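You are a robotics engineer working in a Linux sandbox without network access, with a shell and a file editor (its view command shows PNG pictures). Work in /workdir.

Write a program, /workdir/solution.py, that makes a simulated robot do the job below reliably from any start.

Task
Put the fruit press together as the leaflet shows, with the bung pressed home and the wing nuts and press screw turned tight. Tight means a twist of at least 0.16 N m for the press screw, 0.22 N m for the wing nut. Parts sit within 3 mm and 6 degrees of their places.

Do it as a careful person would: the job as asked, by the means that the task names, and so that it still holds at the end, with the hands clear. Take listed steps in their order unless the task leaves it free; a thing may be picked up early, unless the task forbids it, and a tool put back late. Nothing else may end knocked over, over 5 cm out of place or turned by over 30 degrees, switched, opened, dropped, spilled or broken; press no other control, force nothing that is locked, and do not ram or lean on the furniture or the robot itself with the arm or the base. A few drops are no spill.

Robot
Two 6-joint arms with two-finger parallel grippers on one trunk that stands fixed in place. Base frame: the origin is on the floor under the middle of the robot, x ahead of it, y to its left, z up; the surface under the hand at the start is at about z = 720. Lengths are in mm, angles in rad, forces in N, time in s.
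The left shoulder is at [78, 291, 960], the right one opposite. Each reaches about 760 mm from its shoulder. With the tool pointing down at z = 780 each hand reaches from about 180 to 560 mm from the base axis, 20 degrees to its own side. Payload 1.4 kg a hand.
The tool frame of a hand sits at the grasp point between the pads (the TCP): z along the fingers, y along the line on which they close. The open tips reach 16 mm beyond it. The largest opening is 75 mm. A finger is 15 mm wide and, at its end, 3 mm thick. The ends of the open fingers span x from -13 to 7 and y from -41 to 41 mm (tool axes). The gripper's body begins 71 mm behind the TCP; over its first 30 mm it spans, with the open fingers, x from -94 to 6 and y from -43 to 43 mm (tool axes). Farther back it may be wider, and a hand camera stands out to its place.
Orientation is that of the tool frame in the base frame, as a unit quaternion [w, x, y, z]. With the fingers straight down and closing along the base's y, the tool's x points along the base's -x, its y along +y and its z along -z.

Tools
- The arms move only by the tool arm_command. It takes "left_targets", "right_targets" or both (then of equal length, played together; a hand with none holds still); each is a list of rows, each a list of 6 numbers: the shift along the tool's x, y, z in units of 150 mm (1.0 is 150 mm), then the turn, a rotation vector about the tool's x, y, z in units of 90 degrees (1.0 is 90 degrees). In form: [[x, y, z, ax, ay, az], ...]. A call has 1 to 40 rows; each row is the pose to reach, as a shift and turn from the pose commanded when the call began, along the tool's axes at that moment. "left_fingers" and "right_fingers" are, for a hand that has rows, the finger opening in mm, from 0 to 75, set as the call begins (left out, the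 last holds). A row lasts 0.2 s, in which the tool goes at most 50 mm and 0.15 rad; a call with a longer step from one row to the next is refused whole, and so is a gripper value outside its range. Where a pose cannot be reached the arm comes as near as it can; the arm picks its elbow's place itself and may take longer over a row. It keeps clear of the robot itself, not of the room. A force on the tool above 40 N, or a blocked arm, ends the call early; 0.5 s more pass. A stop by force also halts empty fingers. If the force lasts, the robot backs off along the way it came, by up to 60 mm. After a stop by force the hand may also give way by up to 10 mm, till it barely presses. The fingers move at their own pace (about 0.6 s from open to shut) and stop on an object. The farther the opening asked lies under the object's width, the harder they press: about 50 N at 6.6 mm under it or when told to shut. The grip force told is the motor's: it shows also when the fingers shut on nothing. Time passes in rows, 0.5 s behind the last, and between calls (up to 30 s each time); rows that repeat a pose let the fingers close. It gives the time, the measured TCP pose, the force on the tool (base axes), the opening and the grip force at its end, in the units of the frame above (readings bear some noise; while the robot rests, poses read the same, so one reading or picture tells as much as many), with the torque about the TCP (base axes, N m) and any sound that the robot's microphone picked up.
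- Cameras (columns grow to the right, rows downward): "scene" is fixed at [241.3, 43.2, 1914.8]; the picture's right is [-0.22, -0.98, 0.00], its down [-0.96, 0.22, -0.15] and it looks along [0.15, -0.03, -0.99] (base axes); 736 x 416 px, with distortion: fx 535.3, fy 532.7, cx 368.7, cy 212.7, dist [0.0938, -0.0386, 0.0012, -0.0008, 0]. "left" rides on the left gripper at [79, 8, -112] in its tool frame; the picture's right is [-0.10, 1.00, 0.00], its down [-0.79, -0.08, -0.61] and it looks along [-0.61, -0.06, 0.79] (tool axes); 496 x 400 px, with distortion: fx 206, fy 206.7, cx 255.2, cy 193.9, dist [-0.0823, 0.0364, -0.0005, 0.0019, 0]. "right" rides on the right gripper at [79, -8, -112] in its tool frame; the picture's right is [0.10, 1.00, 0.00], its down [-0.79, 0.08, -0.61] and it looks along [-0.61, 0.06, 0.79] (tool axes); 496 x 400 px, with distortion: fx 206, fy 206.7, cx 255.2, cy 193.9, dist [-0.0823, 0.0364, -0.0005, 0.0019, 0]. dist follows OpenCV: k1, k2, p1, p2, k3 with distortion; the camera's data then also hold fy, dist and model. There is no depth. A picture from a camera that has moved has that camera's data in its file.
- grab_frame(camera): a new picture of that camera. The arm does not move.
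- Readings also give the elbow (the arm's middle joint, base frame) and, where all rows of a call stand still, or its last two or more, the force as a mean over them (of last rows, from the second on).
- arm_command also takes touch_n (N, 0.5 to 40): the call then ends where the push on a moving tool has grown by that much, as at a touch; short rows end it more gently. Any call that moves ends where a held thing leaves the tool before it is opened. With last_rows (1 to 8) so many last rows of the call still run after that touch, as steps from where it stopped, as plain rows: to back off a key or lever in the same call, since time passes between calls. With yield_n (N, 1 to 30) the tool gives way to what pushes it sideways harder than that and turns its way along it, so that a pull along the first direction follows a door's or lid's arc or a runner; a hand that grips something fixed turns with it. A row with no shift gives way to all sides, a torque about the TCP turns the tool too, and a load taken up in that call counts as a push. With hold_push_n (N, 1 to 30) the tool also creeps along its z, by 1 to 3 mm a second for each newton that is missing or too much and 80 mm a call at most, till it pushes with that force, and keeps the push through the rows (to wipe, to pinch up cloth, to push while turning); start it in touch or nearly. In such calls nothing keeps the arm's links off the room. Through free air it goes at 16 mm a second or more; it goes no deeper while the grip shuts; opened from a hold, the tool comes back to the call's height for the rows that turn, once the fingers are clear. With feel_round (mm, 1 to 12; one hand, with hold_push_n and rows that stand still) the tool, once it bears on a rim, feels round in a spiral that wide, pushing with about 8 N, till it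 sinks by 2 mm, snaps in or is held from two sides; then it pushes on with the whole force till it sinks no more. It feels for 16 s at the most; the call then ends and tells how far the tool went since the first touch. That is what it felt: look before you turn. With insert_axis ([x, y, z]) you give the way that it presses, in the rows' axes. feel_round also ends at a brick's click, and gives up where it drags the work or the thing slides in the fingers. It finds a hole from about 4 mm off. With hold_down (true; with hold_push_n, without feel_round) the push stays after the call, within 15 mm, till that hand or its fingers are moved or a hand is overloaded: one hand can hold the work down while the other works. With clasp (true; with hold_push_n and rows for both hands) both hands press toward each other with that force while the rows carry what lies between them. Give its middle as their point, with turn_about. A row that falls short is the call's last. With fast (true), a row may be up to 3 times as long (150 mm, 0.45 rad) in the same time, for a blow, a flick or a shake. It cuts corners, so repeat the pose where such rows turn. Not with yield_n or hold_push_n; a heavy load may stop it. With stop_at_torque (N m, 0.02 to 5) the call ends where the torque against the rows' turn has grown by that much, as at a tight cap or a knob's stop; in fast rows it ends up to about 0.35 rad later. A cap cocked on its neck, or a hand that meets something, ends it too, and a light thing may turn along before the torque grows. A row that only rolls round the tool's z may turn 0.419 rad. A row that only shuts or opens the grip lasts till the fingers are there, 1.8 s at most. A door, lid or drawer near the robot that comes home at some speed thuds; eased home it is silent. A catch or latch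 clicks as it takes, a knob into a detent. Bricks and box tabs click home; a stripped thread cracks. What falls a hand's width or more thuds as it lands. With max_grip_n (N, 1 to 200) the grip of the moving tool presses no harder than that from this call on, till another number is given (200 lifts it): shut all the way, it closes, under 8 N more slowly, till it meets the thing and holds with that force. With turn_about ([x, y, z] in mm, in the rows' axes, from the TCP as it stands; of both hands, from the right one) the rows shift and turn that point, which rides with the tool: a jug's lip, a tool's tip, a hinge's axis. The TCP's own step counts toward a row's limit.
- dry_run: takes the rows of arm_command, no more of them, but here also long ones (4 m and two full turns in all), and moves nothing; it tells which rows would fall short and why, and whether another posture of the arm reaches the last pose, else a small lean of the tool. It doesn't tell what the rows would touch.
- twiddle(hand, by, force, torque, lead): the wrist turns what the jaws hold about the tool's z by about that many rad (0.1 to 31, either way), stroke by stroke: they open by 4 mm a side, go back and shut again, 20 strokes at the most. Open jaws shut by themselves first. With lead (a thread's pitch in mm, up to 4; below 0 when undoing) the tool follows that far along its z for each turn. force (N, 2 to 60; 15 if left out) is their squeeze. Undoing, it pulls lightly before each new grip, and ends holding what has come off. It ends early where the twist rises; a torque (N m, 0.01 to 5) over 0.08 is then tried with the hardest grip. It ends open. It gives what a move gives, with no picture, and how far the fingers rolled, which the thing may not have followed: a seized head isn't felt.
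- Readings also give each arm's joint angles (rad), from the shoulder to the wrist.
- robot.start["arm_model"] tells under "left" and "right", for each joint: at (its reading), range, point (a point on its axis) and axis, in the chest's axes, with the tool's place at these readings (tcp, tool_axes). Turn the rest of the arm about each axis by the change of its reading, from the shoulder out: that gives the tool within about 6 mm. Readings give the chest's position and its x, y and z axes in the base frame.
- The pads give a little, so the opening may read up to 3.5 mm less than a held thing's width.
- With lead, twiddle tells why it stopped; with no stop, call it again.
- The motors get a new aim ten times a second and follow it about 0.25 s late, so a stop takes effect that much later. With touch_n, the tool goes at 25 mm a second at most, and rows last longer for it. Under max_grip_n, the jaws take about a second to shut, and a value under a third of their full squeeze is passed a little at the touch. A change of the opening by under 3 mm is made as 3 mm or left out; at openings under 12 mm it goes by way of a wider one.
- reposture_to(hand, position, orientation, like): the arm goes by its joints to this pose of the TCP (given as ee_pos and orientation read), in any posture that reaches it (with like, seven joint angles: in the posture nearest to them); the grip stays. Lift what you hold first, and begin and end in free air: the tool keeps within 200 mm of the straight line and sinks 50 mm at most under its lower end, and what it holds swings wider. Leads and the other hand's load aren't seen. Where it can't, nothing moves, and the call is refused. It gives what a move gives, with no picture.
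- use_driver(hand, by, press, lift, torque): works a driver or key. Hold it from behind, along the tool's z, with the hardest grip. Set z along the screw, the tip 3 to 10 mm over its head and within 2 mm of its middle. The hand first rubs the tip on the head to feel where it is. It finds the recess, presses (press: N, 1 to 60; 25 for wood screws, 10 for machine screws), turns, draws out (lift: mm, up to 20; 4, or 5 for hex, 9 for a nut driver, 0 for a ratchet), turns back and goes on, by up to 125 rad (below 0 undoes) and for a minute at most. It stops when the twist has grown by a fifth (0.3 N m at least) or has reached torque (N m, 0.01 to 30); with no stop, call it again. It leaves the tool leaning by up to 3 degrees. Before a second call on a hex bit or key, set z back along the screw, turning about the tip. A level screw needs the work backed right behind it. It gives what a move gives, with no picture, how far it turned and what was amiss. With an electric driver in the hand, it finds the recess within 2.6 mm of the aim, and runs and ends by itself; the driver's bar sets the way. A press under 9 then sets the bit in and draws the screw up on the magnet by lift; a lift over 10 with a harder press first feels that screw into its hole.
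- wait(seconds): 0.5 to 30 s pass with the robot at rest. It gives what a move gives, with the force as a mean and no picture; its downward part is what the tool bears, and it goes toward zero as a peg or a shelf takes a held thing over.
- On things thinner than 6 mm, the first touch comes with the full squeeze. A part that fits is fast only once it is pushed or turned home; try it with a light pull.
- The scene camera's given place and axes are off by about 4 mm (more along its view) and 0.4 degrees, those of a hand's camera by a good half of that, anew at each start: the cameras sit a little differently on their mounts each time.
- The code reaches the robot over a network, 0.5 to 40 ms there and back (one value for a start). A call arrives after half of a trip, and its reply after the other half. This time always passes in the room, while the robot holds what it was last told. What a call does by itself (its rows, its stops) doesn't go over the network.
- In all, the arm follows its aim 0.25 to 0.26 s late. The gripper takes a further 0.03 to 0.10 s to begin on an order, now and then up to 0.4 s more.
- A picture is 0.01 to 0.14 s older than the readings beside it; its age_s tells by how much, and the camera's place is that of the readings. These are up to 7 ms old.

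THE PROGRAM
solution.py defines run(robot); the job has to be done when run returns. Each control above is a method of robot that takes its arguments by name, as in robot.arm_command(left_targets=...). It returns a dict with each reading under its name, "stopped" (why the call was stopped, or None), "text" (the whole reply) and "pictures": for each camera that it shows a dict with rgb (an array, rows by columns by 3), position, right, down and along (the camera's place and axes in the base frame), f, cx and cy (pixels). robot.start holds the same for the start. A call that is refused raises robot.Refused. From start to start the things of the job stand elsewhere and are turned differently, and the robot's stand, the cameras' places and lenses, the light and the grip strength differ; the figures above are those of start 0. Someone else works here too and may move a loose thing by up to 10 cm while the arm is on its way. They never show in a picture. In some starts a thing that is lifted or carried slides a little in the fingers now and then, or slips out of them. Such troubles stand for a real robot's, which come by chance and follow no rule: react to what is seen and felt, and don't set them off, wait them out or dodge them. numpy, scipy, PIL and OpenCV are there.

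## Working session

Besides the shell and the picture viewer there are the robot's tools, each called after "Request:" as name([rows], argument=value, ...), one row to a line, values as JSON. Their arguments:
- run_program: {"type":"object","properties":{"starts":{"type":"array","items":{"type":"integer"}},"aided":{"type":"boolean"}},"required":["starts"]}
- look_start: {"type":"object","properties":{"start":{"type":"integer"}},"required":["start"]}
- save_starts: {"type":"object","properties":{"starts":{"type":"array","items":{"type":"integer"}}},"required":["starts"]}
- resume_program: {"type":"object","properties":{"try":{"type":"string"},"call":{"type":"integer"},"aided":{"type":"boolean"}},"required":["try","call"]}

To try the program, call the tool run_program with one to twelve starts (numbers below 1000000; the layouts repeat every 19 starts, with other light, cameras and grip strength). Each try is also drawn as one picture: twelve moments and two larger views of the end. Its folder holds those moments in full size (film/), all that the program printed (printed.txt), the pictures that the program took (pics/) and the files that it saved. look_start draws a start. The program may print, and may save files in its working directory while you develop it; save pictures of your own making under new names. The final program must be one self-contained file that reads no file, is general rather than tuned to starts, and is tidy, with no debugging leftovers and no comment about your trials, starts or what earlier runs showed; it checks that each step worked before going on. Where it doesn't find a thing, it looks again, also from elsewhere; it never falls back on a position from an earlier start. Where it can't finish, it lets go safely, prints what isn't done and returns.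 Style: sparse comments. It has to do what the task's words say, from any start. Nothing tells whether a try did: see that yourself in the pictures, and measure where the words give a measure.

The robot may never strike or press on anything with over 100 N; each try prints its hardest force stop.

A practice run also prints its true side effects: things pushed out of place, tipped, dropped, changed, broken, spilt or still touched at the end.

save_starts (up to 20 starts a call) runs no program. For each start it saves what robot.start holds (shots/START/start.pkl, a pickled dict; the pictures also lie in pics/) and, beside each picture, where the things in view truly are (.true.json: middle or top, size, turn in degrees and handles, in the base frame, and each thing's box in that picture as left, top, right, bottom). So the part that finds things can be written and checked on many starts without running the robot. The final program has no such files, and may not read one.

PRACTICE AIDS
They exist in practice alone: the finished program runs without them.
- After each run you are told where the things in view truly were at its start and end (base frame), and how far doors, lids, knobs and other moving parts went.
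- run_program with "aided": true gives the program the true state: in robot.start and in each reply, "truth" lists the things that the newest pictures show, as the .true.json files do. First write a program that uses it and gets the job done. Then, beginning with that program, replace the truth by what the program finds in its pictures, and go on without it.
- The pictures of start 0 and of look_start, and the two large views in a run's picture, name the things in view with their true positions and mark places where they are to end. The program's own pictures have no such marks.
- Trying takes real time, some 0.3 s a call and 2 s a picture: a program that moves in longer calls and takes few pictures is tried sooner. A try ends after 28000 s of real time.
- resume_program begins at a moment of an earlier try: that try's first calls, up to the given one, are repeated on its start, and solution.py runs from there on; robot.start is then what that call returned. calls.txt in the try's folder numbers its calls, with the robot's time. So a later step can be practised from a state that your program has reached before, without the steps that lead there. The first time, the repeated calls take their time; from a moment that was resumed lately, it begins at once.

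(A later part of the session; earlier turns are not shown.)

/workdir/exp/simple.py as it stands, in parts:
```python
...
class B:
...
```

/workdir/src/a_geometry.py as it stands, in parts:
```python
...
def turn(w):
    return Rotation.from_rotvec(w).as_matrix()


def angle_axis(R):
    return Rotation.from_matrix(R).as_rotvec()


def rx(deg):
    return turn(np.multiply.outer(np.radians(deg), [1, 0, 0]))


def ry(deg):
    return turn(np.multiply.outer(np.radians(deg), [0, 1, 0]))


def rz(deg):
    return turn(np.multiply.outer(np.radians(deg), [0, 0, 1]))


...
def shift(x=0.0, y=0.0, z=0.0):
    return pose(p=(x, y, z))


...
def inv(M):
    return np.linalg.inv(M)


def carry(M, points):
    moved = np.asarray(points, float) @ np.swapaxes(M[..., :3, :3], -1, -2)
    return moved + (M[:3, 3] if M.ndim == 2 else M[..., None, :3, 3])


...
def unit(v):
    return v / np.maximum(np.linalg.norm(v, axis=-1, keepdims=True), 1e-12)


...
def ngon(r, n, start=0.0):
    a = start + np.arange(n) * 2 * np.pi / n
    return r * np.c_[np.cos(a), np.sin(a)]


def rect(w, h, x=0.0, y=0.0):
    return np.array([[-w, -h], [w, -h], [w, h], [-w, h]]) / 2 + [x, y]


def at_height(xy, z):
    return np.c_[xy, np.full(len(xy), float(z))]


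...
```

```bash
cd /workdir && cat > src/c_shape.py <<'EOF'


# ---------------------------------------------------------------- the parts

class Part:
    """A part's edges for the cameras, its solids that hide things, its bulk and its holds."""

    def __init__(self, name, colour, period, face):
        self.name, self.colour, self.period = name, colour, period
        self.points, self.tangents, self.cones, self.solids = [], [], [], []
        self.bulk, self.holds = [], []
        self.rests = [(np.eye(4), period, face)]
        self.frame = np.eye(4)

    def line(self, a, b, n):
        a, b = carry(self.frame, [a, b])
        self.points.append(a + np.outer(spaced(n), b - a))
        self.tangents.append(np.tile(unit(b - a), (n, 1)))

    def loop(self, corners, n):
        for a, b, k in zip(corners, np.roll(corners, -1, 0), np.resize(n, len(corners))):
            self.line(a, b, k)

    def circle(self, z, r, n, x=0.0, y=0.0):
        ring = ngon(1, n, 0.1)
        self.points.append(carry(self.frame, at_height(ring * r + [x, y], z)))
        self.tangents.append(at_height(ring[:, ::-1] * [-1, 1], 0) @ self.frame[:3, :3].T)

    def solid(self, outline, z0, z1, top=None):
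        top = outline if top is None else top
        self.solids.append(carry(self.frame, np.r_[at_height(outline, z0), at_height(top, z1)]))

    def prism(self, outline, z0, z1, around, upright):
        self.solid(outline, z0, z1)
        self.loop(at_height(outline, z0), around)
        self.loop(at_height(outline, z1), around)
        for corner in outline:
            self.line([*corner, z0], [*corner, z1], upright)

    def cone(self, z0, z1, r0, r1, n, x=0.0, y=0.0):
        self.solid(ngon(r0, 16) + [x, y], z0, z1, ngon(r1, 16) + [x, y])
        if n:
            self.cones.append((*carry(self.frame, [[x, y, z0], [x, y, z1]]), r0, r1, n))

    def box(self, w, h, z0, z1, x=0.0, y=0.0, corner=0.0, wall=1e3):
        centre = self.frame @ shift(x, y, (z0 + z1) / 2)
        self.bulk.append((centre, (w / 2, h / 2, (z1 - z0) / 2, corner, wall)))

    def drum(self, r, z0, z1, x=0.0, y=0.0, wall=1e3):
        self.box(2 * r, 2 * r, z0, z1, x, y, r, wall)

    def rod(self, r, z0, z1, n, ends, x=0.0, y=0.0):
        self.cone(z0, z1, r, r, n, x, y)
        self.drum(r, z0, z1, x, y)
        for z, k in zip((z0, z1), ends):
            if k:
                self.circle(z, r, k, x, y)

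    def slab(self, w, h, z0, z1, around, upright, x=0.0, y=0.0):
        self.prism(rect(w, h, x, y), z0, z1, around, upright)
        self.box(w, h, z0, z1, x, y)

    def hold(self, centre, yaws, width, cost=0.0):
        """The pads may close on centre, along each of these headings."""
        self.holds += [(self.frame @ pose(rz(yaw - 90), centre), width, cost) for yaw in yaws]

    def rest(self, R, period, face):
        """A way to lie on the table; face is the height at which it shows most."""
        corners = np.vstack(self.solids) @ R.T
        low, high = corners.min(0), corners.max(0)
        self.rests.append((pose(R, -np.r_[(low + high)[:2] / 2, low[2]]), period, face))

    def finish(self):
        self.points, self.tangents = np.vstack(self.points), np.vstack(self.tangents)
        self.planes = [np.unique(ConvexHull(v).equations.round(4), axis=0) for v in self.solids]
        self.centres = np.array([(v.min(0) + v.max(0)) / 2 for v in self.solids])
        self.radii = np.array([np.linalg.norm(v - c, axis=1).max() for v, c in zip(self.solids, self.centres)])
        corners = np.vstack(self.solids)
        self.corners = corners[ConvexHull(corners).vertices]
        self.middle = (corners.min(0) + corners.max(0)) / 2
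        self.size = np.linalg.norm(corners - self.middle, axis=1).max()
        return self

    def edges(self, eye):
        """Edge points and directions, with the outlines of round parts as seen from eye."""
        points, tangents = [self.points], [self.tangents]
        for a, b, r0, r1, n in self.cones:
            z = unit(b - a)
            height = (eye - a) @ z
            out = eye - a - height * z
            c = np.clip((r0 + (r1 - r0) * height / np.linalg.norm(b - a)) / np.linalg.norm(out), -1, 1)
            for side in (-1, 1):
                radial = c * unit(out) + side * np.sqrt(1 - c * c) * np.cross(z, unit(out))
                p, q = a + r0 * radial, b + r1 * radial
                points.append(p + np.outer(spaced(n), q - p))
                tangents.append(np.tile(unit(q - p), (n, 1)))
        return np.vstack(points), np.vstack(tangents)

    def hides(self, eye, points):
        sight = points - eye
        near = pierced(sight, self.centres - eye, self.radii)
        hidden = np.zeros(len(points), bool)
        for k in np.flatnonzero(near.any(0)):
            rays, planes = np.flatnonzero(near[:, k] & ~hidden), self.planes[k]
            rate = sight[rays] @ planes[:, :3].T
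            t = -(planes[:, :3] @ eye + planes[:, 3] + 0.3) / np.where(np.abs(rate) < 1e-9, 1e-9, rate)
            enter = np.where(rate <= -1e-9, t, 0).max(1, initial=0)
            hidden[rays] = enter < np.where(rate > -1e-9, t, 1).min(1, initial=1)
        return hidden


def pierced(sight, centres, radii):
    """Which lines of sight from the origin pass through which balls."""
    along = np.clip(unit(sight) @ centres.T, 0, np.linalg.norm(sight, axis=1)[:, None])
    return (centres ** 2).sum(1) + along * (along - 2 * unit(sight) @ centres.T) < radii ** 2


FLOOR, SHOULDER, STUD_TOP = 26.0, 154.0, 184.0
POST, PIN, DRAIN = 100.0, 73.0, -76.4
SLOTS = [pose(rz(15 + 30 * k)) @ shift(56) for k in range(12)]
POCKETS = [shift(44 * i, 42 * j, 4) for i in (-1, 0, 1) for j in (1.5, 0.5, -0.5, -1.5)]
AROUND = np.arange(0, 180, 15)


def make_base():
    base = Part("base", "steel", 360, 30)
    base.rod(92.4, 19, FLOOR, 0, (48, 0))
    base.circle(37.5, 92.4, 48)
    base.circle(37.5, 88.7, 48)
    base.drum(92.4, 0, 37.5, wall=4)
    outer, inner = ngon(92.4, 24), ngon(88.7, 24)
    for k in range(24):
        base.solid(np.array([outer[k], outer[k - 1], inner[k], inner[k - 1]]), FLOOR, 37.5)
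    base.circle(FLOOR, 6.5, 16, x=DRAIN)
    for y in (-PIN, 0, PIN):
        base.rod(3.3, FLOOR, FLOOR + 11, 2, (0, 0), y=y)
    for side in (-1, 1):
        base.rod(7, 16.5, SHOULDER, 16, (0, 8), y=side * POST)
        base.rod(4, SHOULDER, STUD_TOP, 5, (0, 6), y=side * POST)
        base.slab(46, 49.5, 0, 16.5, 6, 2, y=side * 94.75)
    base.slab(176, 41, 0, 15.5, [0, 6], 2)
    return base.finish()


def make_rack():
    rack = Part("rack", "brown", 180, 29)
    rack.slab(131.6, 175.7, 0, 29, 16, 3)
    return rack.finish()


def make_block():
    block = Part("block", "brown", 90, 45)
    block.slab(51.6, 51.6, 0, 50, 6, 5)
    block.circle(50, 7.3, 8)
    return block.finish()


def make_stave():
    stave = Part("stave", "wood", 180, 50)
    stave.slab(10, 20, 2, 96, [0, 2], 8)
    for z0, z1 in ((96, 98), (2, 0)):
        stave.solid(rect(10, 20), z0, z1, rect(7, 17))
        stave.loop(at_height(rect(7, 17), z1), [1, 3])
    stave.box(7, 17, 0, 98)
    stave.hold((0, 0, 88), [90], 20)
    stave.hold((0, 0, 88), [0], 10)
    stave.rests = []
    stave.rest(ry(90), 180, 9)
    stave.rest(rx(90), 180, 15)
    return stave.finish()


def make_beam():
    beam = Part("cross beam", "red", 180, 14)
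    beam.slab(232, 32, 0, 15.5, [24, 4], 2)
    beam.rod(14.1, 15.5, 26, 1, (0, 20))
    beam.circle(26, 7.2, 12)
    for x in (-POST, POST):
        beam.circle(15.5, 4.6, 12, x=x)
    beam.hold((0, 0, 10), [90], 32)
    return beam.finish()


def make_cage():
    cage = Part("basket cage", "red", 180, 45)
    slope = np.tan(np.radians(15))
    rib = np.array([[50.5, 10.7], [61.4, 10.7]])
    rib = np.r_[rib, (rib[::-1] * [1, -1]) @ rz(30)[:2, :2].T]
    for k in range(12):
        cage.frame = pose(rz(15 + 30 * k))
        for z0, z1 in ((0, 13), (59.7, 72)):
            cage.solid(rib, z0, z1)
            for a, b in ((47, 50.5), (61.4, 65.1)):
                cage.solid(np.array([[a, -a * slope], [a, a * slope], [b, b * slope], [b, -b * slope]]), z0, z1)
            for r, z in itertools.product((47, 65.1), (z0, z1)):
                cage.line([r, -r * slope, z], [r, r * slope, z], 2)
            cage.loop(at_height(rect(10.9, 21.4, 55.95), z1 - 0.5), [1, 2])
        if k % 3 == 2:
            cage.prism(rib, 13, 59.7, 0, 4)
        if k < 12:
            cage.hold((56, 0, 66), [0], 18.1)
    cage.frame = np.eye(4)
    cage.drum(66.5, 0, 72, wall=19.5)
    for x in (-PIN, PIN):
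        cage.rod(9, 0, 6, 0, (12, 12), x=x)
        cage.circle(6, 4.5, 12, x=x)
    return cage.finish()


def make_strainer():
    strainer = Part("strainer disc", "steel", 0, 4)
    strainer.rod(45.3, 0, 3.4, 0, (0, 48))
    strainer.rod(17, 3.4, 20, 3, (20, 20))
    strainer.circle(20, 3.8, 10)
    strainer.hold((0, 0, 14), AROUND, 34)
    return strainer.finish()


def make_ram():
    ram = Part("press ram", "wood", 0, 15)
    ram.rod(45.4, 0, 15.6, 2, (40, 40))
    ram.rod(14.8, 15.6, 88, 10, (0, 20))
    ram.hold((0, 0, 76), AROUND, 29.6)
    return ram.finish()


def make_bung():
    bung = Part("bung", "cream", 0, 12)
    bung.rod(6, 0, 8, 3, (10, 0))
    bung.rod(9, 8, 11, 2, (12, 12))
    bung.rod(7, 11, 27, 5, (0, 0))
    bung.rod(9, 27, 32, 2, (12, 12))
    bung.hold((0, 0, 29), AROUND, 18)
    bung.rests = []
    bung.rest(ry(90), 360, 11)
    return bung.finish()


def make_nut():
    nut = Part("wing nut", "brass", 180, 12)
    nut.rod(8.4, 0, 11, 3, (14, 14))
    nut.circle(0, 4.5, 8)
    nut.circle(11, 4.5, 8)
    wing = np.array([[9, 0.5], [20, 11], [20, 18], [17, 21], [12, 19.3], [7, 10.5]])
    for yaw in (0, 180):
        nut.frame = pose(rz(yaw) @ rx(90))
        nut.prism(wing, -1.8, 1.8, [5, 3, 2, 3, 4, 0], 0)
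        nut.box(11, 16, -1.8, 1.8, 14.5, 13)
    nut.frame = np.eye(4)
    nut.hold((0, 0, 14.5), [0], 40)
    nut.rest(rx(90), 360, 10)
    return nut.finish()


def make_screw():
    screw = Part("press screw", "black", 180, 96)
    screw.rod(6, 0, 80, 16, (8, 0))
    screw.rod(10.8, 80, 102, 4, (16, 16))
    screw.hold((0, 0, 92), [90], 21.6)
    for yaw in (0, 180):
        screw.frame = pose(rz(yaw) @ ry(90), (0, 0, 92.4))
        screw.rod(6.4, 10, 42, 8, (0, 10))
    screw.frame = np.eye(4)
    return screw.finish()


class Thing:
    """A part in the room. It may ride on another thing or in a hand."""

    def __init__(self, part, local=None, holder=None):
        self.part, self.local, self.holder = part, local, holder

    @property
    def found(self):
        return self.local is not None and (not isinstance(self.holder, Thing) or self.holder.found)

    @property
    def pose(self):
        return self.local if self.holder is None else self.holder.pose @ self.local

    @property
    def middle(self):
        return carry(self.pose, self.part.middle)

    def put(self, where, holder=None):
        self.holder = holder
        self.local = where if holder is None else inv(holder.pose) @ where

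    def rides(self, other):
        return self is other or isinstance(self.holder, Thing) and self.holder.rides(other)
EOF
cat >> src/a_geometry.py <<'EOF'


def spaced(n):
    return (np.arange(n) + 0.5) / max(n, 1) * 0.8 + 0.1


def grid(*axes):
    return np.stack(np.meshgrid(*axes, indexing="ij"), -1).reshape(-1, len(axes))


def span(half, step):
    return np.linspace(-half, half, 2 * int(np.ceil(half / step)) + 1)


def displaced(M, d):
    """M shifted by d[:3] and turned about its origin by d[3:], in base axes."""
    return pose(turn(d[..., 3:]) @ M[:3, :3], M[:3, 3] + d[..., :3])


def displacement(A, B):
    spin = angle_axis(B[..., :3, :3] @ np.swapaxes(A[..., :3, :3], -1, -2))
    return np.concatenate([B[..., :3, 3] - A[..., :3, 3], spin], -1)


def spread(x=0.0, y=0.0, z=0.0, ax=0.0, ay=0.0, az=0.0):
    """How far a pose may be off, in mm and degrees, as the columns of a matrix."""
    sizes = np.r_[x, y, z, np.radians([ax, ay, az])]
    return np.diag(sizes)[:, sizes > 0]
EOF
```

```text
(no output)
```

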